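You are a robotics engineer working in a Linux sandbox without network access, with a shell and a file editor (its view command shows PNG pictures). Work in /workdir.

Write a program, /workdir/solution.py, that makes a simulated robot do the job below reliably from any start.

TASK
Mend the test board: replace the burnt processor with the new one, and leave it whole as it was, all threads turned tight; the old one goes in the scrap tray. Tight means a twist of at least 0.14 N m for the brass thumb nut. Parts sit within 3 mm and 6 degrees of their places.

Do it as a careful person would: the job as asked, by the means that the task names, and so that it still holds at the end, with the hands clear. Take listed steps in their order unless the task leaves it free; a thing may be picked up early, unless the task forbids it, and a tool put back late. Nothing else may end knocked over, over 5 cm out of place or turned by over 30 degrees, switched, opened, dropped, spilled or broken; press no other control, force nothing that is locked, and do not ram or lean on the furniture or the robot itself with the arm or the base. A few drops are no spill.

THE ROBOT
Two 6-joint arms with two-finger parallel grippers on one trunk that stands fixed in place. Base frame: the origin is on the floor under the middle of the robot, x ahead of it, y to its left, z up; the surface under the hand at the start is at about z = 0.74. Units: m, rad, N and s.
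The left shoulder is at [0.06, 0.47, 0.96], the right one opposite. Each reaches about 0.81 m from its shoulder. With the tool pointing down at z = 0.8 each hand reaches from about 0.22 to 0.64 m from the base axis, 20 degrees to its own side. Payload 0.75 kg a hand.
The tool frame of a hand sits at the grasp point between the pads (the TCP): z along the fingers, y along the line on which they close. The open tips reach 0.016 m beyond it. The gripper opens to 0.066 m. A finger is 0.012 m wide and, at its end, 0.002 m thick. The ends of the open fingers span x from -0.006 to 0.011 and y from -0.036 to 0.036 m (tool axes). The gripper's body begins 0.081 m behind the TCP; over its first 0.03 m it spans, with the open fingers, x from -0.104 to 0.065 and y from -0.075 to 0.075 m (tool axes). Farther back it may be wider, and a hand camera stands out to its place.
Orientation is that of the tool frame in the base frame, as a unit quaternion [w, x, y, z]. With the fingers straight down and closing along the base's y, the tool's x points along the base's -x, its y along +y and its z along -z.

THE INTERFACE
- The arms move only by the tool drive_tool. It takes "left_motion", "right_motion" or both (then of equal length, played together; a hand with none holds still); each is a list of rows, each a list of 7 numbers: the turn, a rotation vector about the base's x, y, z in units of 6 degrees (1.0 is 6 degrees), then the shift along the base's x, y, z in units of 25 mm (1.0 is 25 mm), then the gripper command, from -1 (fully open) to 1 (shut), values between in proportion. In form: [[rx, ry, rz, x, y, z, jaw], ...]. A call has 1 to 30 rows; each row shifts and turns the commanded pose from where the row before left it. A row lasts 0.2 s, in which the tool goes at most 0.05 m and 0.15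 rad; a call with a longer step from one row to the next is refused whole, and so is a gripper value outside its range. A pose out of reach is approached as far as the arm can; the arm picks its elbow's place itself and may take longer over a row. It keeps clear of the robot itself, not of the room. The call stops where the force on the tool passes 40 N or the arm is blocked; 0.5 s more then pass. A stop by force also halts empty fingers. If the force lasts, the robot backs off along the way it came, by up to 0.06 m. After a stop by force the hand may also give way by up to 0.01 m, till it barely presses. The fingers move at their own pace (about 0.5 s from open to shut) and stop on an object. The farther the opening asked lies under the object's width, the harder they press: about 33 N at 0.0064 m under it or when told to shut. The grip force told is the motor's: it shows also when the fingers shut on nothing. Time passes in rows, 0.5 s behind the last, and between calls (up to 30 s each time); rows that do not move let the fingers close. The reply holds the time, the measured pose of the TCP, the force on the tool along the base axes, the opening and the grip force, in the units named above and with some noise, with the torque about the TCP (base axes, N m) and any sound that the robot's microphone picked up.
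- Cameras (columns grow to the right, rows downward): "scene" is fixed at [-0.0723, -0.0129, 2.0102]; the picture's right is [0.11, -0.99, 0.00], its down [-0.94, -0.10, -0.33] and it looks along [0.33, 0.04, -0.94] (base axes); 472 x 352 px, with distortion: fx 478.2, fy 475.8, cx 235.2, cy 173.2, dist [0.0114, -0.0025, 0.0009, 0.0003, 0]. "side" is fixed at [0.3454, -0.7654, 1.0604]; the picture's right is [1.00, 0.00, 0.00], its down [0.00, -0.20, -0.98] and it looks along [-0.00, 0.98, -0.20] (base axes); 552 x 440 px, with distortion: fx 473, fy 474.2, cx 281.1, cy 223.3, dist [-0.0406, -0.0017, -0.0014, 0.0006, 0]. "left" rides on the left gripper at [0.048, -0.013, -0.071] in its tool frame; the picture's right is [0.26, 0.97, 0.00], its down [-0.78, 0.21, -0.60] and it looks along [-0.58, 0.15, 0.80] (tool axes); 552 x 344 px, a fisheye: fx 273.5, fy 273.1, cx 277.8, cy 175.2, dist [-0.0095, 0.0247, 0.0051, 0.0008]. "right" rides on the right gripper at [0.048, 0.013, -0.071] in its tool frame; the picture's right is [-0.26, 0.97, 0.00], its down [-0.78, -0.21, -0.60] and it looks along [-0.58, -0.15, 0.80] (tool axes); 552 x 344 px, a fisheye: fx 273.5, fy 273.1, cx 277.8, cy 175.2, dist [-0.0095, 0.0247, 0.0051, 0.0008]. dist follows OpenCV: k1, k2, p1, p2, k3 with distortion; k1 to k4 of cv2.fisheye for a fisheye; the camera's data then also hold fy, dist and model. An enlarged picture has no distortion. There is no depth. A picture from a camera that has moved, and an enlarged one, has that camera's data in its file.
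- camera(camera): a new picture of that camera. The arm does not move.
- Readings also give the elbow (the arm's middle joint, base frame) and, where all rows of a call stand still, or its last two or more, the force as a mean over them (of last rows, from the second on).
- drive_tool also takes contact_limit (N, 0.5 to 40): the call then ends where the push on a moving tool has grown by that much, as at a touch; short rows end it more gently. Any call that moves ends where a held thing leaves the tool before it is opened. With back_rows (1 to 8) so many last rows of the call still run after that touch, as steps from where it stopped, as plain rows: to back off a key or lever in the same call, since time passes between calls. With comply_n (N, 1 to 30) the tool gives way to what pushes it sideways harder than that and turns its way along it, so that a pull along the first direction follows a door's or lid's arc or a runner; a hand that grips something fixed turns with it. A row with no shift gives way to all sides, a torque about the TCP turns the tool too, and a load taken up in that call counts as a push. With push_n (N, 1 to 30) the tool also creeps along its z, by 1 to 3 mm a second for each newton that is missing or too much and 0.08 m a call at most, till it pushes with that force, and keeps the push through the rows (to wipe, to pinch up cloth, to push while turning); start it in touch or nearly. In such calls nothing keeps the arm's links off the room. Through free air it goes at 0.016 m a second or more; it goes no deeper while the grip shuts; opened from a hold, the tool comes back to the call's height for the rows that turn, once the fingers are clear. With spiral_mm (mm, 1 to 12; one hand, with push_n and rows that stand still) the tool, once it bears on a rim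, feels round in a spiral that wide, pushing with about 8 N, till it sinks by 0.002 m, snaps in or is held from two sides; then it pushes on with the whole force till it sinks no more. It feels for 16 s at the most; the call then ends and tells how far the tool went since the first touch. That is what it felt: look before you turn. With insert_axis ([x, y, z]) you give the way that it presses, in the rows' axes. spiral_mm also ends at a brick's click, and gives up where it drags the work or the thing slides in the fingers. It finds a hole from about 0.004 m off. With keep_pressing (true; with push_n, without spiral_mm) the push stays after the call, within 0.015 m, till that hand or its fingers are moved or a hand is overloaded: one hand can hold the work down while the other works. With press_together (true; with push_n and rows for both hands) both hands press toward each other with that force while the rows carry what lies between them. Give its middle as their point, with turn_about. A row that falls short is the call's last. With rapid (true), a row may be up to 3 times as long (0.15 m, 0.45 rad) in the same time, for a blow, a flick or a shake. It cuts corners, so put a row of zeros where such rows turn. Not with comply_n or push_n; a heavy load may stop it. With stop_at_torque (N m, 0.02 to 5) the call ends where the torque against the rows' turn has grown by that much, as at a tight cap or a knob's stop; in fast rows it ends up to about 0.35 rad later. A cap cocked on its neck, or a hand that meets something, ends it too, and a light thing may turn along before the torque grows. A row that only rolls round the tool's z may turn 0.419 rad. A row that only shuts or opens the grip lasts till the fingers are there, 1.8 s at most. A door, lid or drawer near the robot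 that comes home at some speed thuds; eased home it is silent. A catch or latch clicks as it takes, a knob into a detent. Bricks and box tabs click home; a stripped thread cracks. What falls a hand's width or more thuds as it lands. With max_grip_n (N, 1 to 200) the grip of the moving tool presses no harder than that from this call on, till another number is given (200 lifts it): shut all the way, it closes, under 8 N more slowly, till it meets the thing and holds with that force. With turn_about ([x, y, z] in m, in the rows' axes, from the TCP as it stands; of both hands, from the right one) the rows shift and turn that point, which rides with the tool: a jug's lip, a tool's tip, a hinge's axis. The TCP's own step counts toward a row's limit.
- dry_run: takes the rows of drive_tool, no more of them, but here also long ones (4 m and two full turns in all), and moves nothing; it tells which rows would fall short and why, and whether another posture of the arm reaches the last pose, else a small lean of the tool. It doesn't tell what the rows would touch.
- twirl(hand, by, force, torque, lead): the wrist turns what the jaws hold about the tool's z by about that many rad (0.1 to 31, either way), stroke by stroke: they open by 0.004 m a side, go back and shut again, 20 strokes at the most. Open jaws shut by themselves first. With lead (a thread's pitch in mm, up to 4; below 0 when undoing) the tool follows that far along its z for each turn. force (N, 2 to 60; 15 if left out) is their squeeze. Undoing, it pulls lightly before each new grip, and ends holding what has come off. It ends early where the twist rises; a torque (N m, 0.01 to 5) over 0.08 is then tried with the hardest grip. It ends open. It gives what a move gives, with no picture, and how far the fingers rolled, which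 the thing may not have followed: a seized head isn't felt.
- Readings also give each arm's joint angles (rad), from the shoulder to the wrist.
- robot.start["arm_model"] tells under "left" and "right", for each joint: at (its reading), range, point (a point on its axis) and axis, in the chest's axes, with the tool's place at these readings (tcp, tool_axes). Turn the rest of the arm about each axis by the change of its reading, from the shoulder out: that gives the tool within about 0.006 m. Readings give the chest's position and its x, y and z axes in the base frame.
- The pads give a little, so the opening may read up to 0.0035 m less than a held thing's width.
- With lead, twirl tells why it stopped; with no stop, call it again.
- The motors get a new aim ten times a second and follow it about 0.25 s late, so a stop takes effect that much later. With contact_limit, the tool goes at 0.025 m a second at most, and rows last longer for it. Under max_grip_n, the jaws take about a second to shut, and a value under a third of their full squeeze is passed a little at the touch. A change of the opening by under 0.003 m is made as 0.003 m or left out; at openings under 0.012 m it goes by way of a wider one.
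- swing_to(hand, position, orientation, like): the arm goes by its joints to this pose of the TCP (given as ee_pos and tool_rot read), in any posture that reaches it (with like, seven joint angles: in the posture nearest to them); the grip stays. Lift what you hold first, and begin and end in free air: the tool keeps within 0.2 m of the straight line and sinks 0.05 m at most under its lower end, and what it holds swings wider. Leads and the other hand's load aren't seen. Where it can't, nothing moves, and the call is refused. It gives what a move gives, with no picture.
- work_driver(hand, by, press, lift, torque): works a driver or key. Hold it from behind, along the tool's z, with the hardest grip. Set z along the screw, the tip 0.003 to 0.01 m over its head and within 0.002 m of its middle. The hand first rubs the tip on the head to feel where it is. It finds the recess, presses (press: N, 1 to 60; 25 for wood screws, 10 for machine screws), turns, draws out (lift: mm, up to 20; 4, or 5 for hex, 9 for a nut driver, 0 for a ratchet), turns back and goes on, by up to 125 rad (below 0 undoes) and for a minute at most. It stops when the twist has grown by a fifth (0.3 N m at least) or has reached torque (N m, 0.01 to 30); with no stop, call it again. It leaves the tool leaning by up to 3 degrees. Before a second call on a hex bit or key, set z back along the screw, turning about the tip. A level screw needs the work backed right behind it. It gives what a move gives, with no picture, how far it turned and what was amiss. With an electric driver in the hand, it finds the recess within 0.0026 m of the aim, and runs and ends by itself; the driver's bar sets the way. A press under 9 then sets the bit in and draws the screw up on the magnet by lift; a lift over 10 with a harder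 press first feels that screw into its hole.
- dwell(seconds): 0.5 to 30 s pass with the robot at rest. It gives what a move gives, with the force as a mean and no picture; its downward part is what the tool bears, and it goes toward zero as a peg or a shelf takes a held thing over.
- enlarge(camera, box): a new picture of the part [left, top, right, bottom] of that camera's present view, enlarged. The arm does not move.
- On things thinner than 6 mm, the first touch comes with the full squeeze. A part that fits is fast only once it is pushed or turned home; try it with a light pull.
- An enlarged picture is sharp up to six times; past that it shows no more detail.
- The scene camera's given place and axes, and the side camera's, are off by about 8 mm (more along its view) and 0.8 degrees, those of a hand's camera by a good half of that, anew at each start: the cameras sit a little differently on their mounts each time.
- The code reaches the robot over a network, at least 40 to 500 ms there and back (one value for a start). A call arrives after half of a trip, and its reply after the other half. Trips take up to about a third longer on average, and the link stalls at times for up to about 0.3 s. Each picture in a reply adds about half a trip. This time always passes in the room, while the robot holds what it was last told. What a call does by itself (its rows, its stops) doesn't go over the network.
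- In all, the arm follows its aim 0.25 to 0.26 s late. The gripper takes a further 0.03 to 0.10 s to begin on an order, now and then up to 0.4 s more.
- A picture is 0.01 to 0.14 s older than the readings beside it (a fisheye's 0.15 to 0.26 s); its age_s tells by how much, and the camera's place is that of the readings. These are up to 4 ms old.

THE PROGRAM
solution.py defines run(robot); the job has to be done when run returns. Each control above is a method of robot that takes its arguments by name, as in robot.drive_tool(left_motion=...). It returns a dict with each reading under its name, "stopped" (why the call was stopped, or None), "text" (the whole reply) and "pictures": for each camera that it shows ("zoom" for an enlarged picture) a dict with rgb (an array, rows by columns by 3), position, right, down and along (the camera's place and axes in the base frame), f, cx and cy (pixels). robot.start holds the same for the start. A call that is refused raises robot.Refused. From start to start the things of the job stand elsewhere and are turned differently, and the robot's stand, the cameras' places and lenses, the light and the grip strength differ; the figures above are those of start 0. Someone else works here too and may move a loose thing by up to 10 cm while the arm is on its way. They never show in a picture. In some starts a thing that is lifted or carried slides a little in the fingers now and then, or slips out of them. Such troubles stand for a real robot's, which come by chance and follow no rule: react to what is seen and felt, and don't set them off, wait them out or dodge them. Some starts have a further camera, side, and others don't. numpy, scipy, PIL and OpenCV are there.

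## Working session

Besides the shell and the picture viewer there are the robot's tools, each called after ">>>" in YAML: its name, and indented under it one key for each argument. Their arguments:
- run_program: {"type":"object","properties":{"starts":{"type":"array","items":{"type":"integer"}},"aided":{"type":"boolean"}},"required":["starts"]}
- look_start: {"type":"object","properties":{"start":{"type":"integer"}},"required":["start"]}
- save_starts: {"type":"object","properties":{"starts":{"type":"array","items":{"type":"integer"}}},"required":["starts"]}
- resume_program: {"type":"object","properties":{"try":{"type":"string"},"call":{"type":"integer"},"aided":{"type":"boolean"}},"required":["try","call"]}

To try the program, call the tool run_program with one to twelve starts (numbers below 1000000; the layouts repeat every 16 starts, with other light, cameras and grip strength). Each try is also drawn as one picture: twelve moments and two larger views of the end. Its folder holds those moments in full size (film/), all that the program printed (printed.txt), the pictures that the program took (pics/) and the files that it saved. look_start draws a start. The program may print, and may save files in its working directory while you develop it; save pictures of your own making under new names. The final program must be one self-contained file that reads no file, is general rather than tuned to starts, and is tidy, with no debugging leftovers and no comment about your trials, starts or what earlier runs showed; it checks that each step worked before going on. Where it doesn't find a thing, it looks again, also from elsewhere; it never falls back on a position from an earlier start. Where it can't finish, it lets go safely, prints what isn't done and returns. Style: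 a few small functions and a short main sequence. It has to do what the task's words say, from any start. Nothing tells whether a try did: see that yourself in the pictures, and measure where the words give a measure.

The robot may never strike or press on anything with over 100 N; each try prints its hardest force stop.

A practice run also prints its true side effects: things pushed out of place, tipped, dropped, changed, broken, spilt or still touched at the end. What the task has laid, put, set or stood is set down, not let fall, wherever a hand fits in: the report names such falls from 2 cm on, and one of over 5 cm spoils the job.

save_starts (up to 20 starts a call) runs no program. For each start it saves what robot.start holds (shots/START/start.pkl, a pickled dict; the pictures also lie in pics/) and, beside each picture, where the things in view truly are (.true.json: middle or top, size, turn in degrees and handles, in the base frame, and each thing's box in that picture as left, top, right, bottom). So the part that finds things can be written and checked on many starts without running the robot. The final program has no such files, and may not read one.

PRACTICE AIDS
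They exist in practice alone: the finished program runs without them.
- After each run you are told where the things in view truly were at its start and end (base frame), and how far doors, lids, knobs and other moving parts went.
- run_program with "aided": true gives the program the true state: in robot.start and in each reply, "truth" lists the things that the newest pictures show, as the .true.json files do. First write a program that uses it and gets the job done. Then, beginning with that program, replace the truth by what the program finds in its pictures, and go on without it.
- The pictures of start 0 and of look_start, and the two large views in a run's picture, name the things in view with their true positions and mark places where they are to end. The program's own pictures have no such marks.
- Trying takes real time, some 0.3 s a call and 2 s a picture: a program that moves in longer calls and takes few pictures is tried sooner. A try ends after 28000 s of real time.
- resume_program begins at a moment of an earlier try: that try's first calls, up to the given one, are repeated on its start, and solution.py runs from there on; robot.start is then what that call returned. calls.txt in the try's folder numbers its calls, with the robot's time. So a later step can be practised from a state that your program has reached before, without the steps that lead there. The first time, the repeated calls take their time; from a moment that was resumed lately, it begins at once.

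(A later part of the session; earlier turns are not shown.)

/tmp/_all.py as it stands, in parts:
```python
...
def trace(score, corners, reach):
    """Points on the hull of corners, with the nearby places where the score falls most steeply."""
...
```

>>> run_program:
  starts: [411,267,266,282,412,288]
  aided: true

```text
start 411: the program ran to its end; ended at 5384 s after 3737 calls; force stops 13, the hardest at 58 N; side effects: none; picture: runs/085_start411/film.png
truly, at the start (base frame, m): new processor middle [0.302, 0.016, 0.755], turned -81.0 degrees; finned aluminium block middle [0.462, 0.062, 0.78], turned -90.0 degrees; black clamp bar middle [0.462, 0.062, 0.773], turned -90.0 degrees; brass thumb nut middle [0.462, 0.122, 0.788], turned -90.0 degrees; brass thumb nut middle [0.462, 0.002, 0.788], turned -90.0 degrees; rig scrap top [0.487, -0.138, 0.744], turned -90.0 degrees; pink chip rest middle [0.302, 0.016, 0.746], turned -81.0 degrees; scrap tray middle [0.487, -0.138, 0.751], turned -90.0 degrees; pink chip rest middle [0.312, 0.267, 0.746], turned -90.0 degrees; black blower middle [0.317, -0.315, 0.745], turned -98.0 degrees; disk caddy middle [0.437, -0.313, 0.745], turned -87.0 degrees; swab tube middle [0.365, 0.457, 0.781], turned -90.0 degrees; test board leaflet middle [0.693, -0.077, 0.873], turned -91.0 degrees; green swab lid middle [0.365, 0.513, 0.748], turned -90.0 degrees; copper heat pipe middle [0.547, -0.408, 0.753], turned -90.0 degrees; yellow dusting brush middle [0.365, 0.57, 0.785], turned -90.0 degrees
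truly, at the end (base frame, m): new processor middle [0.302, 0.016, 0.755], turned -81.0 degrees; finned aluminium block middle [0.462, 0.062, 0.78], turned -90.0 degrees; black clamp bar middle [0.463, 0.062, 0.774], turned -90.0 degrees; brass thumb nut middle [0.462, 0.122, 0.788], turned -90.0 degrees; brass thumb nut middle [0.321, -0.046, 0.75], turned 157.0 degrees; rig scrap top [0.488, -0.139, 0.744], turned -90.0 degrees; yellow dusting brush middle [0.365, 0.57, 0.785], turned -90.0 degrees; swab tube middle [0.365, 0.457, 0.781], turned -90.0 degrees; green swab lid middle [0.365, 0.513, 0.748], turned -90.0 degrees; blue main board middle [0.377, -0.46, 0.748], turned -88.0 degrees; black blower middle [0.317, -0.315, 0.745], turned -98.0 degrees; pink chip rest middle [0.312, 0.267, 0.746], turned -90.0 degrees; disk caddy middle [0.437, -0.313, 0.745], turned -87.0 degrees; pink cooler rest middle [0.547, -0.41, 0.748], turned -90.0 degrees; copper heat pipe middle [0.547, -0.408, 0.753], turned -90.0 degrees; white cleaning caddy middle [0.55, 0.59, 0.754], turned -90.0 degrees
DONE

start 267: the program ran to its end; ended at 4528 s after 3975 calls; force stops 3, the hardest at 40 N; side effects: none; picture: runs/085_start267/film.png
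truly, at the start (base frame, m): new processor middle [0.302, 0.016, 0.755], turned -81.0 degrees; finned aluminium block middle [0.462, 0.062, 0.78], turned -90.0 degrees; black clamp bar middle [0.462, 0.062, 0.773], turned -90.0 degrees; brass thumb nut middle [0.462, 0.122, 0.788], turned -90.0 degrees; brass thumb nut middle [0.462, 0.002, 0.788], turned -90.0 degrees; rig scrap top [0.487, -0.138, 0.744], turned -90.0 degrees; pink chip rest middle [0.312, 0.267, 0.746], turned -90.0 degrees; pink chip rest middle [0.302, 0.016, 0.746], turned -81.0 degrees; swab tube middle [0.365, 0.457, 0.781], turned -90.0 degrees; black blower middle [0.317, -0.315, 0.745], turned -98.0 degrees; scrap tray middle [0.487, -0.138, 0.751], turned -90.0 degrees; disk caddy middle [0.437, -0.313, 0.745], turned -87.0 degrees; green swab lid middle [0.365, 0.513, 0.748], turned -90.0 degrees; yellow dusting brush middle [0.365, 0.57, 0.785], turned -90.0 degrees
truly, at the end (base frame, m): new processor middle [0.302, 0.016, 0.755], turned -81.0 degrees; finned aluminium block middle [0.462, 0.062, 0.78], turned -90.0 degrees; black clamp bar middle [0.462, 0.063, 0.774], turned -90.0 degrees; brass thumb nut middle [0.462, 0.122, 0.788], turned -90.0 degrees; brass thumb nut middle [0.417, -0.11, 0.75], turned 56.0 degrees; rig scrap top [0.486, -0.14, 0.744], turned -89.0 degrees; yellow dusting brush middle [0.365, 0.57, 0.785], turned -90.0 degrees; swab tube middle [0.365, 0.457, 0.781], turned -90.0 degrees; green swab lid middle [0.365, 0.513, 0.748], turned -90.0 degrees; orange spray cap middle [0.365, 0.625, 0.752], turned -90.0 degrees; blue main board middle [0.377, -0.46, 0.748], turned -88.0 degrees; blue spray bottle middle [0.365, 0.685, 0.793], turned -90.0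 degrees; black blower middle [0.317, -0.315, 0.745], turned -98.0 degrees; disk caddy middle [0.437, -0.313, 0.745], turned -87.0 degrees; pink chip rest middle [0.312, 0.267, 0.746], turned -90.0 degrees; pink cooler rest middle [0.547, -0.41, 0.748], turned -90.0 degrees
DONE

start 266: the program ran to its end; ended at 4496 s after 3983 calls; force stops 1, the hardest at 40 N; side effects: none; picture: runs/085_start266/film.png
truly, at the start (base frame, m): new processor middle [0.315, -0.034, 0.755], turned -96.0 degrees; finned aluminium block middle [0.462, 0.062, 0.78], turned -90.0 degrees; black clamp bar middle [0.462, 0.062, 0.773], turned -90.0 degrees; brass thumb nut middle [0.462, 0.122, 0.788], turned -90.0 degrees; brass thumb nut middle [0.462, 0.002, 0.788], turned -90.0 degrees; rig scrap top [0.487, -0.138, 0.744], turned -90.0 degrees; pink chip rest middle [0.315, -0.034, 0.746], turned -96.0 degrees; scrap tray middle [0.487, -0.138, 0.751], turned -90.0 degrees; black blower middle [0.317, -0.315, 0.745], turned -98.0 degrees; disk caddy middle [0.437, -0.313, 0.745], turned -87.0 degrees; pink chip rest middle [0.312, 0.267, 0.746], turned -90.0 degrees; copper heat pipe middle [0.547, -0.408, 0.753], turned -90.0 degrees; swab tube middle [0.365, 0.457, 0.781], turned -90.0 degrees; blue main board middle [0.377, -0.46, 0.748], turned -88.0 degrees; pink cooler rest middle [0.547, -0.41, 0.748], turned -90.0 degrees
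truly, at the end (base frame, m): new processor middle [0.315, -0.034, 0.755], turned -96.0 degrees; finned aluminium block middle [0.461, 0.062, 0.78], turned -90.0 degrees; black clamp bar middle [0.462, 0.062, 0.774], turned -90.0 degrees; brass thumb nut middle [0.462, 0.122, 0.788], turned -90.0 degrees; brass thumb nut middle [0.263, -0.001, 0.75], turned -148.0 degrees; rig scrap top [0.488, -0.146, 0.744], turned -89.0 degrees; swab tube middle [0.365, 0.457, 0.781], turned -90.0 degrees; yellow dusting brush middle [0.365, 0.57, 0.785], turned -90.0 degrees; green swab lid middle [0.365, 0.513, 0.748], turned -90.0 degrees; orange spray cap middle [0.365, 0.625, 0.752], turned -90.0 degrees; blue main board middle [0.377, -0.46, 0.748], turned -88.0 degrees; black blower middle [0.317, -0.315, 0.745], turned -98.0 degrees; pink chip rest middle [0.312, 0.267, 0.746], turned -90.0 degrees; disk caddy middle [0.437, -0.313, 0.745], turned -87.0 degrees; pink cooler rest middle [0.547, -0.41, 0.748], turned -90.0 degrees; copper heat pipe middle [0.547, -0.408, 0.753], turned -90.0 degrees
DONE

start 282: the program ran to its end; ended at 3803 s after 2851 calls; force stops 0; side effects: none; picture: runs/085_start282/film.png
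truly, at the start (base frame, m): new processor middle [0.315, -0.034, 0.755], turned -96.0 degrees; finned aluminium block middle [0.462, 0.062, 0.78], turned -90.0 degrees; black clamp bar middle [0.462, 0.062, 0.773], turned -90.0 degrees; brass thumb nut middle [0.462, 0.122, 0.788], turned -90.0 degrees; brass thumb nut middle [0.462, 0.002, 0.788], turned -90.0 degrees; rig scrap top [0.487, -0.138, 0.744], turned -90.0 degrees; pink chip rest middle [0.315, -0.034, 0.746], turned -96.0 degrees; pink chip rest middle [0.312, 0.267, 0.746], turned -90.0 degrees; scrap tray middle [0.487, -0.138, 0.751], turned -90.0 degrees; black blower middle [0.317, -0.315, 0.745], turned -98.0 degrees; disk caddy middle [0.437, -0.313, 0.745], turned -87.0 degrees; swab tube middle [0.365, 0.457, 0.781], turned -90.0 degrees; test board leaflet middle [0.72, 0.113, 0.873], turned -90.0 degrees; copper heat pipe middle [0.547, -0.408, 0.753], turned -90.0 degrees; blue main board middle [0.377, -0.46, 0.748], turned -88.0 degrees
truly, at the end (base frame, m): new processor middle [0.315, -0.034, 0.755], turned -96.0 degrees; finned aluminium block middle [0.462, 0.062, 0.78], turned -90.0 degrees; black clamp bar middle [0.462, 0.063, 0.774], turned -89.0 degrees; brass thumb nut middle [0.462, 0.122, 0.788], turned -90.0 degrees; brass thumb nut middle [0.378, 0.471, 0.751], turned -158.0 degrees; rig scrap top [0.487, -0.138, 0.744], turned -90.0 degrees; yellow dusting brush middle [0.365, 0.57, 0.785], turned -90.0 degrees; swab tube middle [0.363, 0.455, 0.781], turned -90.0 degrees; green swab lid middle [0.365, 0.513, 0.748], turned -90.0 degrees; blue main board middle [0.377, -0.46, 0.748], turned -88.0 degrees; orange spray cap middle [0.365, 0.625, 0.752], turned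 -90.0 degrees; blue spray bottle middle [0.365, 0.685, 0.793], turned -90.0 degrees; black blower middle [0.317, -0.315, 0.745], turned -98.0 degrees; pink chip rest middle [0.312, 0.267, 0.746], turned -90.0 degrees; disk caddy middle [0.437, -0.313, 0.745], turned -87.0 degrees; pink cooler rest middle [0.547, -0.41, 0.748], turned -90.0 degrees
DONE

start 412: the program ran to its end; ended at 2417 s after 2007 calls; force stops 0; side effects: none; picture: runs/085_start412/film.png
truly, at the start (base frame, m): new processor middle [0.323, -0.138, 0.755], turned -119.0 degrees; finned aluminium block middle [0.412, 0.112, 0.78], turned -90.0 degrees; black clamp bar middle [0.412, 0.112, 0.773], turned -90.0 degrees; brass thumb nut middle [0.412, 0.172, 0.788], turned -90.0 degrees; brass thumb nut middle [0.412, 0.052, 0.788], turned -90.0 degrees; rig scrap top [0.437, -0.088, 0.744], turned -90.0 degrees; pink chip rest middle [0.323, -0.138, 0.746], turned -119.0 degrees; scrap tray middle [0.437, -0.088, 0.751], turned -90.0 degrees; pink chip rest middle [0.262, 0.317, 0.746], turned -90.0 degrees; disk caddy middle [0.387, -0.263, 0.745], turned -87.0 degrees; black blower middle [0.267, -0.265, 0.745], turned -98.0 degrees; swab tube middle [0.315, 0.507, 0.781], turned -90.0 degrees; copper heat pipe middle [0.497, -0.358, 0.753], turned -90.0 degrees; test board leaflet middle [0.735, -0.022, 0.873], turned -88.0 degrees; green swab lid middle [0.315, 0.563, 0.748], turned -90.0 degrees; pink cooler rest middle [0.497, -0.36, 0.748], turned -90.0 degrees
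truly, at the end (base frame, m): new processor middle [0.323, -0.138, 0.755], turned -119.0 degrees; finned aluminium block middle [0.412, 0.112, 0.78], turned -90.0 degrees; black clamp bar middle [0.411, 0.113, 0.774], turned -90.0 degrees; brass thumb nut middle [0.412, 0.172, 0.788], turned -90.0 degrees; brass thumb nut middle [0.275, 0.139, 0.75], turned 73.0 degrees; rig scrap top [0.437, -0.088, 0.744], turned -90.0 degrees; swab tube middle [0.315, 0.507, 0.781], turned -90.0 degrees; yellow dusting brush middle [0.315, 0.62, 0.785], turned -90.0 degrees; blue main board middle [0.327, -0.41, 0.748], turned -88.0 degrees; blue spray bottle middle [0.315, 0.735, 0.793], turned -90.0 degrees; pink chip rest middle [0.262, 0.317, 0.746], turned -90.0 degrees; pink cooler rest middle [0.497, -0.36, 0.748], turned -90.0 degrees; black blower middle [0.267, -0.265, 0.745], turned -98.0 degrees; white cleaning caddy middle [0.5, 0.64, 0.754], turned -90.0 degrees; copper heat pipe middle [0.497, -0.358, 0.753], turned -90.0 degrees; disk caddy middle [0.387, -0.263, 0.745], turned -87.0 degrees
DONE

start 288: the program ran to its end; ended at 2590 s after 1966 calls; force stops 2, the hardest at 40 N; side effects: none; picture: runs/085_start288/film.png
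truly, at the start (base frame, m): new processor middle [0.267, 0.008, 0.755], turned -86.0 degrees; finned aluminium block middle [0.412, 0.112, 0.78], turned -90.0 degrees; black clamp bar middle [0.412, 0.112, 0.773], turned -90.0 degrees; brass thumb nut middle [0.412, 0.172, 0.788], turned -90.0 degrees; brass thumb nut middle [0.412, 0.052, 0.788], turned -90.0 degrees; rig scrap top [0.437, -0.088, 0.744], turned -90.0 degrees; scrap tray middle [0.437, -0.088, 0.751], turned -90.0 degrees; disk caddy middle [0.387, -0.263, 0.745], turned -87.0 degrees; pink chip rest middle [0.267, 0.008, 0.746], turned -86.0 degrees; black blower middle [0.267, -0.265, 0.745], turned -98.0 degrees; copper heat pipe middle [0.497, -0.358, 0.753], turned -90.0 degrees; pink cooler rest middle [0.497, -0.36, 0.748], turned -90.0 degrees; pink chip rest middle [0.262, 0.317, 0.746], turned -90.0 degrees; test board leaflet middle [0.689, 0.059, 0.873], turned -72.0 degrees; blue main board middle [0.327, -0.41, 0.748], turned -88.0 degrees; left lid hinge middle [0.597, -0.395, 0.766], turned -95.0 degrees
truly, at the end (base frame, m): new processor middle [0.267, 0.008, 0.755], turned -86.0 degrees; finned aluminium block middle [0.412, 0.112, 0.78], turned -90.0 degrees; black clamp bar middle [0.412, 0.112, 0.774], turned -90.0 degrees; brass thumb nut middle [0.412, 0.172, 0.788], turned -90.0 degrees; brass thumb nut middle [0.271, -0.054, 0.75], turned 164.0 degrees; rig scrap top [0.437, -0.088, 0.744], turned -90.0 degrees; swab tube middle [0.315, 0.507, 0.781], turned -90.0 degrees; yellow dusting brush middle [0.315, 0.62, 0.785], turned -90.0 degrees; blue main board middle [0.327, -0.41, 0.748], turned -88.0 degrees; blue spray bottle middle [0.315, 0.735, 0.793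], turned -90.0 degrees; pink chip rest middle [0.262, 0.317, 0.746], turned -90.0 degrees; black blower middle [0.267, -0.265, 0.745], turned -98.0 degrees; pink cooler rest middle [0.497, -0.36, 0.748], turned -90.0 degrees; white cleaning caddy middle [0.5, 0.64, 0.754], turned -90.0 degrees; disk caddy middle [0.387, -0.263, 0.745], turned -87.0 degrees; copper heat pipe middle [0.497, -0.358, 0.753], turned -90.0 degrees
DONE
```

```bash
cd /workdir; cat > tools/tries.sh <<'E'
for d in runs/$1_start*; do echo -n "${d#runs/}: "; grep "#### TRY" $d/trace.txt | awk '{n[$4]++; if ($5=="ok") k[$4]++} END {for (v in n) printf "%s %d/%d  ", v, k[v], n[v]; print ""}'; done
E
chmod +x tools/tries.sh; tools/tries.sh 085; grep -h "#### TRY" runs/085_start411/trace.txt runs/085_start266/trace.txt | sort -k4,4 -s | cut -c1-130; for d in runs/085*; do grep -h RECOVER $d/trace.txt | cut -c18-75 | sed 's/row [0-9]*//'; done | sort | uniq -c | sort -rn
```

```text
085_start266: A 4/8  B 2/7  C 4/8  D 2/8  
085_start267: A 1/7  B 1/8  C 5/8  D 2/7  
085_start282: A 1/4  B 0/3  C 1/3  D 2/4  
085_start288: A 8/8  B 8/8  C 5/8  D 6/6  
085_start411: A 3/5  B 3/7  C 3/4  D 1/5  
085_start412: A 5/8  B 8/8  C 8/8  D 7/8  
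 263 #### TRY A FAIL off [-0.  -1.  -4.5] hx -5.4 lean 6.8 (2,-66,37 y-4 t61) (-21,-72,31 y13 t67)
1713 #### TRY A ok off [-0.1  0.5 -1.5] hx 0.5 lean 6.7 (0,-60,42 y148 t0) (0,-60,42 y163 t0)
2218 #### TRY A FAIL off [-0.2 -0.8  0.2] hx 1.4 lean 6.4 (0,-61,42 y12 t11) (0,-60,49 y40 t6)
3472 #### TRY A ok off [-0.4  0.  -0. ] hx -0.4 lean 7.0 (-1,-60,41 y4 t17) (0,-60,42 y41 t0)
3639 #### TRY A ok off [-0.1 -0.3 -1.4] hx 0.0 lean 7.0 (0,-60,42 y191 t0) (0,-60,42 y219 t0)
 250 #### TRY A ok off [-0.   0.5 -1.6] hx -0.8 lean 7.1 (0,-60,42 y35 t0) (0,-60,42 y55 t0)
1384 #### TRY A ok off [-0.1  0.2  0.4] hx 0.2 lean 6.6 (0,-59,41 y-36 t17) (0,-60,42 y-16 t0)
1662 #### TRY A ok off [ 0.9 -1.  -1.4] hx 0.8 lean 7.4 (0,-60,42 y170 t0) (0,-60,42 y193 t0)
2030 #### TRY A FAIL off [ 0.2 -0.2 -2.1] hx 1.1 lean 6.1 (2,-64,39 y-77 t20) (9,-55,37 y-47 t23)
2408 #### TRY A FAIL off [ 1.1 -2.  -3.9] hx 0.6 lean 4.9 (3,-66,35 y264 t40) (-16,-70,30 y-68 t43)
3155 #### TRY A FAIL off [ 2.  -0.9 -2.9] hx 1.0 lean 2.9 (5,-65,40 y-24 t12) (-13,-55,32 y17 t10)
3613 #### TRY A ok off [ 0.8 -0.7 -0.4] hx 0.2 lean 7.5 (0,-60,42 y63 t12) (0,-60,42 y104 t0)
3772 #### TRY A FAIL off [ 0.1 -0.2 -0.9] hx 3.5 lean 6.3 (0,-59,42 y-74 t6) (4,-58,52 y-45 t6)
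 540 #### TRY B FAIL off [ 0.4 -0.2 -0.8] hx -0.1 lean 6.7 (-1,-59,42 y144 t7) (0,-58,46 y249 t3)
 871 #### TRY B ok off [-0.1 -0.1  0.9] hx -3.4 lean 8.6 (0,-59,42 y-68 t6) (0,-60,42 y40 t0)
1764 #### TRY B ok off [0.1 0.5 0.9] hx 0.0 lean 6.6 (-1,-60,41 y-63 t6) (0,-60,42 y41 t0)
2040 #### TRY B FAIL off [ 0.5 -0.2  0.1] hx -1.8 lean 6.5 (0,-59,42 y-49 t6) (-2,-59,45 y55 t7)
2302 #### TRY B FAIL off [-0.1 -0.6  1. ] hx -0.8 lean 7.9 (0,-59,42 y121 t7) (4,-62,55 y219 t7)
2854 #### TRY B FAIL off [ 0.  -0.1 -0.1] hx -1.0 lean 7.0 (0,-59,42 y236 t6) (0,-58,45 y-18 t5)
3673 #### TRY B ok off [ 0.4 -0.7 -1.5] hx -0.9 lean 10.7 (0,-60,42 y117 t0) (0,-60,42 y225 t0)
 293 #### TRY B ok off [ 0.5 -0.7 -0. ] hx -0.4 lean 7.5 (0,-60,42 y241 t0) (0,-60,42 y-15 t0)
 458 #### TRY B ok off [ 0.6  0.  -0.6] hx -0.3 lean 6.5 (-1,-60,42 y54 t7) (0,-60,42 y163 t0)
1708 #### TRY B FAIL off [1.8 1.1 0.5] hx 1.8 lean 8.3 (-1,-60,41 y-60 t15) (4,-56,37 y40 t27)
2235 #### TRY B FAIL off [0.4 0.2 0.4] hx -0.7 lean 6.8 (-1,-60,42 y85 t7) (0,-60,46 y195 t8)
2893 #### TRY B FAIL off [-0.1 -0.3 -0.2] hx 0.0 lean 6.3 (0,-60,41 y80 t7) (-1,-59,45 y193 t6)
3642 #### TRY B FAIL off [ 0.1 -0.4 -1.7] hx -0.3 lean 8.0 (0,-59,41 y2 t7) (0,-59,45 y107 t7)
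3854 #### TRY B FAIL off [ 0.5  0.  -0.6] hx 0.5 lean 6.1 (0,-59,42 y28 t6) (0,-59,44 y134 t3)
1463 #### TRY C FAIL off [ 1.2 -0.   0.4] hx -1.8 lean 7.2 (1,-60,42 y222 t13) (-7,-65,43 y251 t12)
2132 #### TRY C ok off [ 0.7 -1.3 -1.3] hx 0.1 lean 6.9 (0,-60,42 y217 t0) (0,-60,42 y249 t0)
2390 #### TRY C ok off [ 0.4 -1.1 -1.1] hx -0.7 lean 7.4 (0,-60,42 y16 t0) (0,-60,42 y40 t0)
2957 #### TRY C ok off [-0.   0.2 -1.8] hx 0.1 lean 7.6 (0,-60,42 y134 t0) (0,-60,42 y159 t0)
 336 #### TRY C ok off [ 0.1 -0.3 -1.2] hx -2.0 lean 6.5 (0,-60,42 y-43 t0) (0,-60,42 y-14 t0)
 619 #### TRY C ok off [ 0.  -0.1 -1.3] hx -0.9 lean 6.5 (0,-60,42 y147 t0) (0,-60,42 y168 t0)
1483 #### TRY C FAIL off [ 0.   0.4 -0.7] hx -0.0 lean 6.1 (0,-59,42 y128 t6) (0,-60,46 y168 t4)
2322 #### TRY C FAIL off [ 0.  -0.5 -1.1] hx 2.2 lean 6.1 (0,-60,42 y5 t5) (2,-60,48 y45 t8)
2711 #### TRY C FAIL off [ 0.1  0.2 -0.7] hx -0.6 lean 6.7 (0,-59,42 y105 t7) (2,-60,50 y136 t8)
2985 #### TRY C FAIL off [ 0.4 -0.2 -1.1] hx -0.3 lean 6.4 (0,-60,42 y-3 t6) (1,-59,47 y9 t8)
3243 #### TRY C ok off [ 0.4 -0.4 -1.8] hx -0.8 lean 6.5 (0,-60,42 y182 t0) (0,-60,42 y197 t0)
3949 #### TRY C ok off [ 0.2 -0.2 -0.8] hx 0.7 lean 6.3 (0,-60,42 y-58 t5) (0,-60,42 y-32 t0)
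 783 #### TRY D FAIL off [ 0.5 -0.2  0.1] hx -0.7 lean 6.8 (0,-59,42 y101 t6) (0,-60,45 y205 t6)
1068 #### TRY D FAIL off [ 0.3 -0.4 -0.6] hx -0.4 lean 7.5 (0,-59,42 y100 t7) (2,-62,51 y195 t7)
1856 #### TRY D ok off [ 0.8 -1.  -0.6] hx -2.6 lean 8.0 (0,-60,42 y88 t0) (0,-60,42 y190 t0)
2769 #### TRY D FAIL off [-0.1 -0.3 -0.8] hx -0.5 lean 7.2 (0,-59,42 y42 t7) (0,-60,46 y150 t6)
3004 #### TRY D FAIL off [ 1.7 -1.1  0.2] hx -0.6 lean 11.7 (1,-61,42 y57 t8) (4,-59,49 y166 t7)
 373 #### TRY D FAIL off [ 0.2 -0.8 -6.7] hx 1.7 lean 8.9 (0,-60,43 y239 t0) (-21,-66,38 y1 t20)
 962 #### TRY D FAIL off [ 0.2 -1.2 -1. ] hx 1.4 lean 6.7 (-1,-60,42 y170 t6) (0,-60,45 y-84 t5)
1579 #### TRY D FAIL off [ 0.4 -0.4 -1.3] hx 1.6 lean 6.2 (0,-59,42 y257 t6) (0,-59,46 y4 t8)
1942 #### TRY D FAIL off [ 1.  -0.1 -1.6] hx 0.8 lean 6.1 (-1,-60,42 y-2 t6) (1,-60,48 y105 t7)
2807 #### TRY D FAIL off [ 0.5 -0.2 -0.8] hx 1.0 lean 5.8 (0,-59,42 y227 t6) (1,-59,47 y-9 t7)
3070 #### TRY D FAIL off [ 0.1 -0.4 -1.4] hx 0.8 lean 6.1 (0,-59,42 y99 t7) (0,-59,46 y190 t5)
3307 #### TRY D ok off [ 0.7 -0.5 -1.4] hx -3.6 lean 18.9 (0,-60,42 y65 t0) (0,-60,42 y173 t0)
3744 #### TRY D ok off [ 0.7  0.1 -1.5] hx 0.8 lean 6.1 (-1,-60,41 y207 t7) (0,-60,42 y-46 t0)
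     68  no catch
     18  the right nut is nowhere to be seen
     14  stopped in  (left hand): the force on the tool passe
      3  the right nut is not as it should be
      3  stopped in  (right hand): the force on the tool pass
      3  stopped in  (left hand): the held thing left the to
      2  stopped in  (right hand): the held thing left the to
      2  stopped in  (left hand): the force on the tool pass
      2  stopped in  (left hand): the arm was blocked (hand 
      2  something is in the way at the right nut
      1  the right nut slipped from the fingers
      1  stopped in  (right hand): the held thing left the t
      1  fallen
```

```bash
cd /workdir && grep -h "#### TRY . FAIL" runs/085_start288/trace.txt runs/085_start412/trace.txt | cut -c1-130; for s in 411 267 266 288; do echo == $s; grep -h -A3 "!! \[.*\(force on\|blocked\)" runs/085_start$s/trace.txt | grep "!!\|xx [a-z_]*:" | grep -v "xx drive" | cut -c1-105 | sed 's/stopped in row//; s/the force on the tool passed its limit//' | paste - - | cut -c1-140; done
```

```text
 471 #### TRY C FAIL off [ 1.4 -1.4  0.3] hx -1.4 lean 1.3 (2,-61,43 y17 t1) (-6,-65,42 y44 t2)
1475 #### TRY C FAIL off [ 1.1 -1.   0.1] hx -0.9 lean 1.3 (2,-61,44 y212 t1) (-3,-66,51 y241 t2)
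1942 #### TRY C FAIL off [ 1.2 -1.7  0.5] hx -0.7 lean 0.6 (0,-60,41 y225 t17) (-6,-63,41 y253 t19)
 693 #### TRY A FAIL off [-0.4 -0.4  0. ] hx 2.5 lean 0.5 (1,-62,41 y-9 t7) (1,-61,45 y19 t6)
1438 #### TRY D FAIL off [ 0.5 -2.3  0.1] hx 0.0 lean 1.4 (1,-63,43 y85 t2) (0,-64,49 y189 t1)
1522 #### TRY A FAIL off [-0.9  0.4 -0.1] hx 0.7 lean 1.7 (0,-61,41 y-28 t7) (1,-61,46 y6 t5)
1835 #### TRY A FAIL off [-0.3  0.1  0. ] hx -0.1 lean 2.3 (1,-62,41 y-28 t6) (0,-61,48 y19 t4)
== 411
 622    !! [drive_tool]  1 (left hand):  at 40 N (the	 623    xx comes_off:  1 (left hand):  at 40 N (the r
 911    !! [drive_tool]  1 (left hand):  at 40 N (the	 912    xx comes_off:  1 (left hand):  at 40 N (the r
1154    !! [drive_tool]  1 (left hand):  at 40 N (the	1561    !! [drive_tool]  1 (left hand):  at 40 N (the
1562    xx comes_off:  1 (left hand):  at 40 N (the r	1888    !! [drive_tool]  30 (left hand):  at 45 N (th
1889    xx roll:  30 (left hand):  at 45 N (the readi	2398    !! [drive_tool]  12 (left hand): the arm was blocked (hand on something outsid
2399    xx roll:  12 (left hand): the arm was blocked (hand on something outside); the comm	2399    xx regrip:  12 (left hand): the arm was 
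3101    !! [drive_tool]  29 (left hand):  at 58 N (th	3102    xx roll:  29 (left hand):  at 58 N (the readi
3251    !! [drive_tool]  1 (left hand):  at 40 N (the	3252    xx comes_off:  1 (left hand):  at 40 N (the r
3384    !! [drive_tool]  1 (left hand):  at 40 N (the	3494    !! [drive_tool]  1 (left hand):  at 40 N (the
3561    !! [drive_tool]  1 (left hand):  at 40 N (the	3706    !! [drive_tool]  1 (left hand):  at 40 N (the
3709    !! [drive_tool]  3 (left hand):  at 40 N (the	3712    !! [drive_tool]  3 (left hand):  at 40 N (the
== 267
2202    !! [drive_tool]  1 (right hand):  at 40 N (th	2203    xx comes_off:  1 (right hand):  at 40 N (the 
2352    !! [drive_tool]  1 (right hand):  at 40 N (th	3323    !! [drive_tool]  1 (right hand):  at 40 N (th
3324    xx comes_off:  1 (right hand):  at 40 N (the 	
== 266
 627    !! [drive_tool]  12 (left hand): the arm was blocked (hand on something outside); t	 628    xx roll:  12 (left hand): the arm was bl
 628    xx regrip:  12 (left hand): the arm was blocked (hand on something outside); the co	2612    !! [drive_tool]  1 (left hand):  at 40 N
== 288
 347    !! [drive_tool]  1 (left hand):  at 40 N (the	1550    !! [drive_tool]  1 (left hand):  at 40 N (the
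```

```bash
cd /workdir && f() { awk -v a=$2 -v b=$3 '$1+0>=a && $1+0<=b' runs/085_start$1/trace.txt | grep -v "scrap tray\|find:\|set_aside" | sed 's/T:(0,60[^)]*)/T:/' | cut -c1-${4:-170}; }; f 288 455 471; f 288 1465 1475; f 412 1428 1438; echo; f 411 3060 3103; echo; f 411 1873 1890; f 411 2380 2399; echo; f 411 3690 3713;  f 266 610 628
```

```text
 461 trim: 9 calls, miss [-0.1 -0.4  0.7]
 469 arc: 0.9,-1.6,6.3 1.0,-1.6,3.4 1.3,-1.4,0.3 1.3,-1.4,0.2 1.3,-1.3,0.3 1.4,-1.4,0.3 F6.5
 470 roll: q-2.89 lag 5 T0.1 z61.1 w20.2
 471 comes_off: True l [ -5.5 -65.6  65.1] y148.7 t178.7 F[ 0.8 -0.7 -6.5] w20.2 g32.2
 471 #### TRY C FAIL off [ 1.4 -1.4  0.3] hx -1.4 lean 1.3 (2,-61,43 y17 t1) (-6,-65,42 y44 t2)
 471 #### RECOVER no catch
1473 arc: 0.5,-0.5,2.8 1.0,-1.1,1.2 0.9,-0.9,0.1 1.0,-0.9,0.1 1.1,-1.0,0.2 1.1,-1.0,0.1 F13.6
1474 roll: q-2.89 lag 11 T0.03 z67.7 w20.6
1475 comes_off: True l [ -2.9 -66.2  74.9] y149.0 t178.7 F[ 10.8 -12.3  -3.6] w20.6 g31.7
1475 #### TRY C FAIL off [ 1.1 -1.   0.1] hx -0.9 lean 1.3 (2,-61,44 y212 t1) (-3,-66,51 y241 t2)
1475 #### RECOVER no catch
1436 arc: 0.5,-2.4,4.6 0.2,-2.3,2.7 0.4,-2.2,0.1 0.5,-2.2,0.1 0.5,-2.2,0.0 0.5,-2.3,0.1 F7.1
1437 roll: q-2.89 lag 9 T0.02 z68.3 w20.1
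1438 comes_off: True l [ -0.5 -64.5  73.5] y144.2 t178.6 F[ 4.8 -6.1 -5.9] w20.1 g32.8
1438 #### TRY D FAIL off [ 0.5 -2.3  0.1] hx 0.0 lean 1.4 (1,-63,43 y85 t2) (0,-64,49 y189 t1)
1438 #### RECOVER no catch

3064 sink: -1.4,4.5,11.0 0.1,0.7,8.4 0.1,0.8,8.3 0.2,1.1,6.7 -0.3,1.3,3.3 0.1,-0.1,2.3 0.4,-0.5,1.8 -0.3,0.5,-2.7 F2.1
3064 lower: l [-132.4 -104.4   21.2] y-45.0 t179.8 F[ 5.4 -8.8  2.1] w34.2 g0.1 off [-0.3  0.5 -2.7]
3066 close_on: l [-134.4 -100.9   16.7] y-45.0 t179.0 F[-1.6  3.6  1.8] w19.7 g32.7
3068 fit: right nut [-130.6 -103.9   26.8] y-0.2 t0.4 d[ 0.2 -0.1  0.2] m0.96 of 1 T: (-130,-104,26 y165 t0)
3068 check_hold: [-4.9  0.1 16. ] tilt [1.4 0.1]
3075 fit: right nut [  1.9 -56.9  58.1] y-0.5 t7.3 d[-0.1 -0.   0. ] m0.90 of 1 T: (1,-56,56 y165 t7)
3075 check_hold: [-4.8 -0.  15.9] tilt [1.2 0.2]
3076 roll: q2.90 lag 0 T-0.04 z68.7 w18.5
3081 fit: right nut [ -0.5 -58.4  50.1] y161.8 t7.7 d[-1.1  2.  -0.4] m0.97 of 1 T: (-1,-57,48 y-31 t7)
3081 check_hold: [-7.2  0.  16. ] tilt [0.4 0.1]
3094 trim: 13 calls, miss [0.5 0.3 0.6]
3100 sink: 0.0,0.7,9.4 -0.8,1.8,5.2 0.4,-1.0,4.6 0.5,-1.1,4.3 0.4,-1.0,4.5 0.4,-1.1,4.5 F6.5
3101    !! [drive_tool] stopped in row 29 (left hand): the force on the tool passed its limit at 58 N (the reading
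3102    xx drive: stopped in row 29 (left hand): the force on the tool passed its limit at 58 N (the readings are from after the stop); the commanded pose is now the meas
3102    xx roll: stopped in row 29 (left hand): the force on the tool passed its limit at 58 N (the readings are from after the stop); the commanded pose is now the measu
3102 #### RECOVER stopped in row 29 (left hand): the force on the tool passed its limit at 58 N (the readings are from

1873 fit: right nut [  1.  -59.4  51.4] y-0.1 t2.5 d[-0.1 -0.1  0. ] m0.94 of 1 T: (1,-59,50 y162 t4)
1873 check_hold: [-2.6  0.3 15.8] tilt [ 4.5 -3.1]
1880 trim: 7 calls, miss [-0.2 -0.5 -0.4]
1887 sink: -1.8,1.4,6.7 -0.5,1.4,5.6 -0.3,1.2,5.5 -0.5,0.9,4.4 -0.5,0.9,4.3 -0.4,0.9,4.3 -0.4,0.9,4.3 F14.0
1888    !! [drive_tool] stopped in row 30 (left hand): the force on the tool passed its limit at 45 N (the reading
1889    xx drive: stopped in row 30 (left hand): the force on the tool passed its limit at 45 N (the readings are from after the stop); the commanded pose is now the meas
1889    xx roll: stopped in row 30 (left hand): the force on the tool passed its limit at 45 N (the readings are from after the stop); the commanded pose is now the measu
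1889 #### RECOVER stopped in row 30 (left hand): the force on the tool passed its limit at 45 N (the readings are from
2386 arc: 0.4,-1.2,-0.9 0.5,-1.3,-1.0 0.6,-1.3,-1.1 0.5,-1.3,-1.0 0.6,-1.3,-1.1 F9.5
2387 roll: q-2.89 lag 15 T0.03 z61.8 w20.2
2390 comes_off: False l [ -0.3 -59.7  61.9] y145.2 t172.6 F[ 3.9 -3.6  2.5] w20.2 g32.4
2390 #### TRY C ok off [ 0.4 -1.1 -1.1] hx -0.7 lean 7.4 (0,-60,42 y16 t0) (0,-60,42 y40 t0)
2392 roll: q2.88 lag -16 T-0.04 z60.2 w20.2
2395 comes_off: False l [ -0.6 -60.2  60.2] y116.8 t172.5 F[-10.3  11.3   0.8] w20.2 g32.6
2398    !! [drive_tool] stopped in row 12 (left hand): the arm was blocked (hand on something outside); the comman
2399    xx drive: stopped in row 12 (left hand): the arm was blocked (hand on something outside); the commanded pose is now the measured one
2399    xx roll: stopped in row 12 (left hand): the arm was blocked (hand on something outside); the commanded pose is now the measured one
2399    xx regrip: stopped in row 12 (left hand): the arm was blocked (hand on something outside); the commanded pose is now the measured one
2399 #### RECOVER stopped in row 12 (left hand): the arm was blocked (hand on something outside); the commanded pose i

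3690 fit: right nut [  0.1 -66.9  60.6] y-1.1 t12.3 d[-0.  -0.2  0.2] m0.93 of 1 T: (-1,-65,57 y254 t13)
3690 check_hold: [12.3 -0.6  9.2] tilt [-6.2  3.8]
3706    !! [drive_tool] stopped in row 1 (left hand): the force on the tool passed its limit at 40 N (the readings
3707    xx drive: stopped in row 1 (left hand): the force on the tool passed its limit at 40 N (the readings are from after the stop); the commanded pose is now the measu
3707 #### RECOVER stopped in row 1 (left hand): the force on the tool passed its limit at 40 N (the readings are from 
3709    !! [drive_tool] stopped in row 3 (left hand): the force on the tool passed its limit at 40 N (the readings
3710    xx drive: stopped in row 3 (left hand): the force on the tool passed its limit at 40 N (the readings are from after the stop); the commanded pose is now the measu
3710 #### RECOVER stopped in row 3 (left hand): the force on the tool passed its limit at 40 N (the readings are from 
3712    !! [drive_tool] stopped in row 3 (left hand): the force on the tool passed its limit at 40 N (the readings
3713    xx drive: stopped in row 3 (left hand): the force on the tool passed its limit at 40 N (the readings are from after the stop); the commanded pose is now the measu
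3713 #### RECOVER stopped in row 3 (left hand): the force on the tool passed its limit at 40 N (the readings are from 
 614 arc: -0.5,0.0,-0.2 0.1,-0.3,-1.2 0.2,-0.4,-1.3 0.2,-0.4,-1.3 0.1,-0.3,-1.2 0.2,-0.4,-1.3 F8.0
 615 roll: q-2.89 lag 8 T0.04 z58.6 w20.2
 619 comes_off: False l [ -0.7 -59.2  58.6] y150.1 t173.5 F[ 5.  -5.5  5.7] w20.1 g33.3
 619 #### TRY C ok off [ 0.  -0.1 -1.3] hx -0.9 lean 6.5 (0,-60,42 y147 t0) (0,-60,42 y168 t0)
 621 roll: q2.88 lag -16 T0.01 z55.7 w19.0
 624 comes_off: False l [ -0.7 -59.9  55.7] y121.6 t173.3 F[-4.7  5.  -1.2] w19.0 g32.6
 627    !! [drive_tool] stopped in row 12 (left hand): the arm was blocked (hand on something outside); the comman
 628    xx drive: stopped in row 12 (left hand): the arm was blocked (hand on something outside); the commanded pose is now the measured one
 628    xx roll: stopped in row 12 (left hand): the arm was blocked (hand on something outside); the commanded pose is now the measured one
 628    xx regrip: stopped in row 12 (left hand): the arm was blocked (hand on something outside); the commanded pose is now the measured one
 628 #### RECOVER stopped in row 12 (left hand): the arm was blocked (hand on something outside); the commanded pose i
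```

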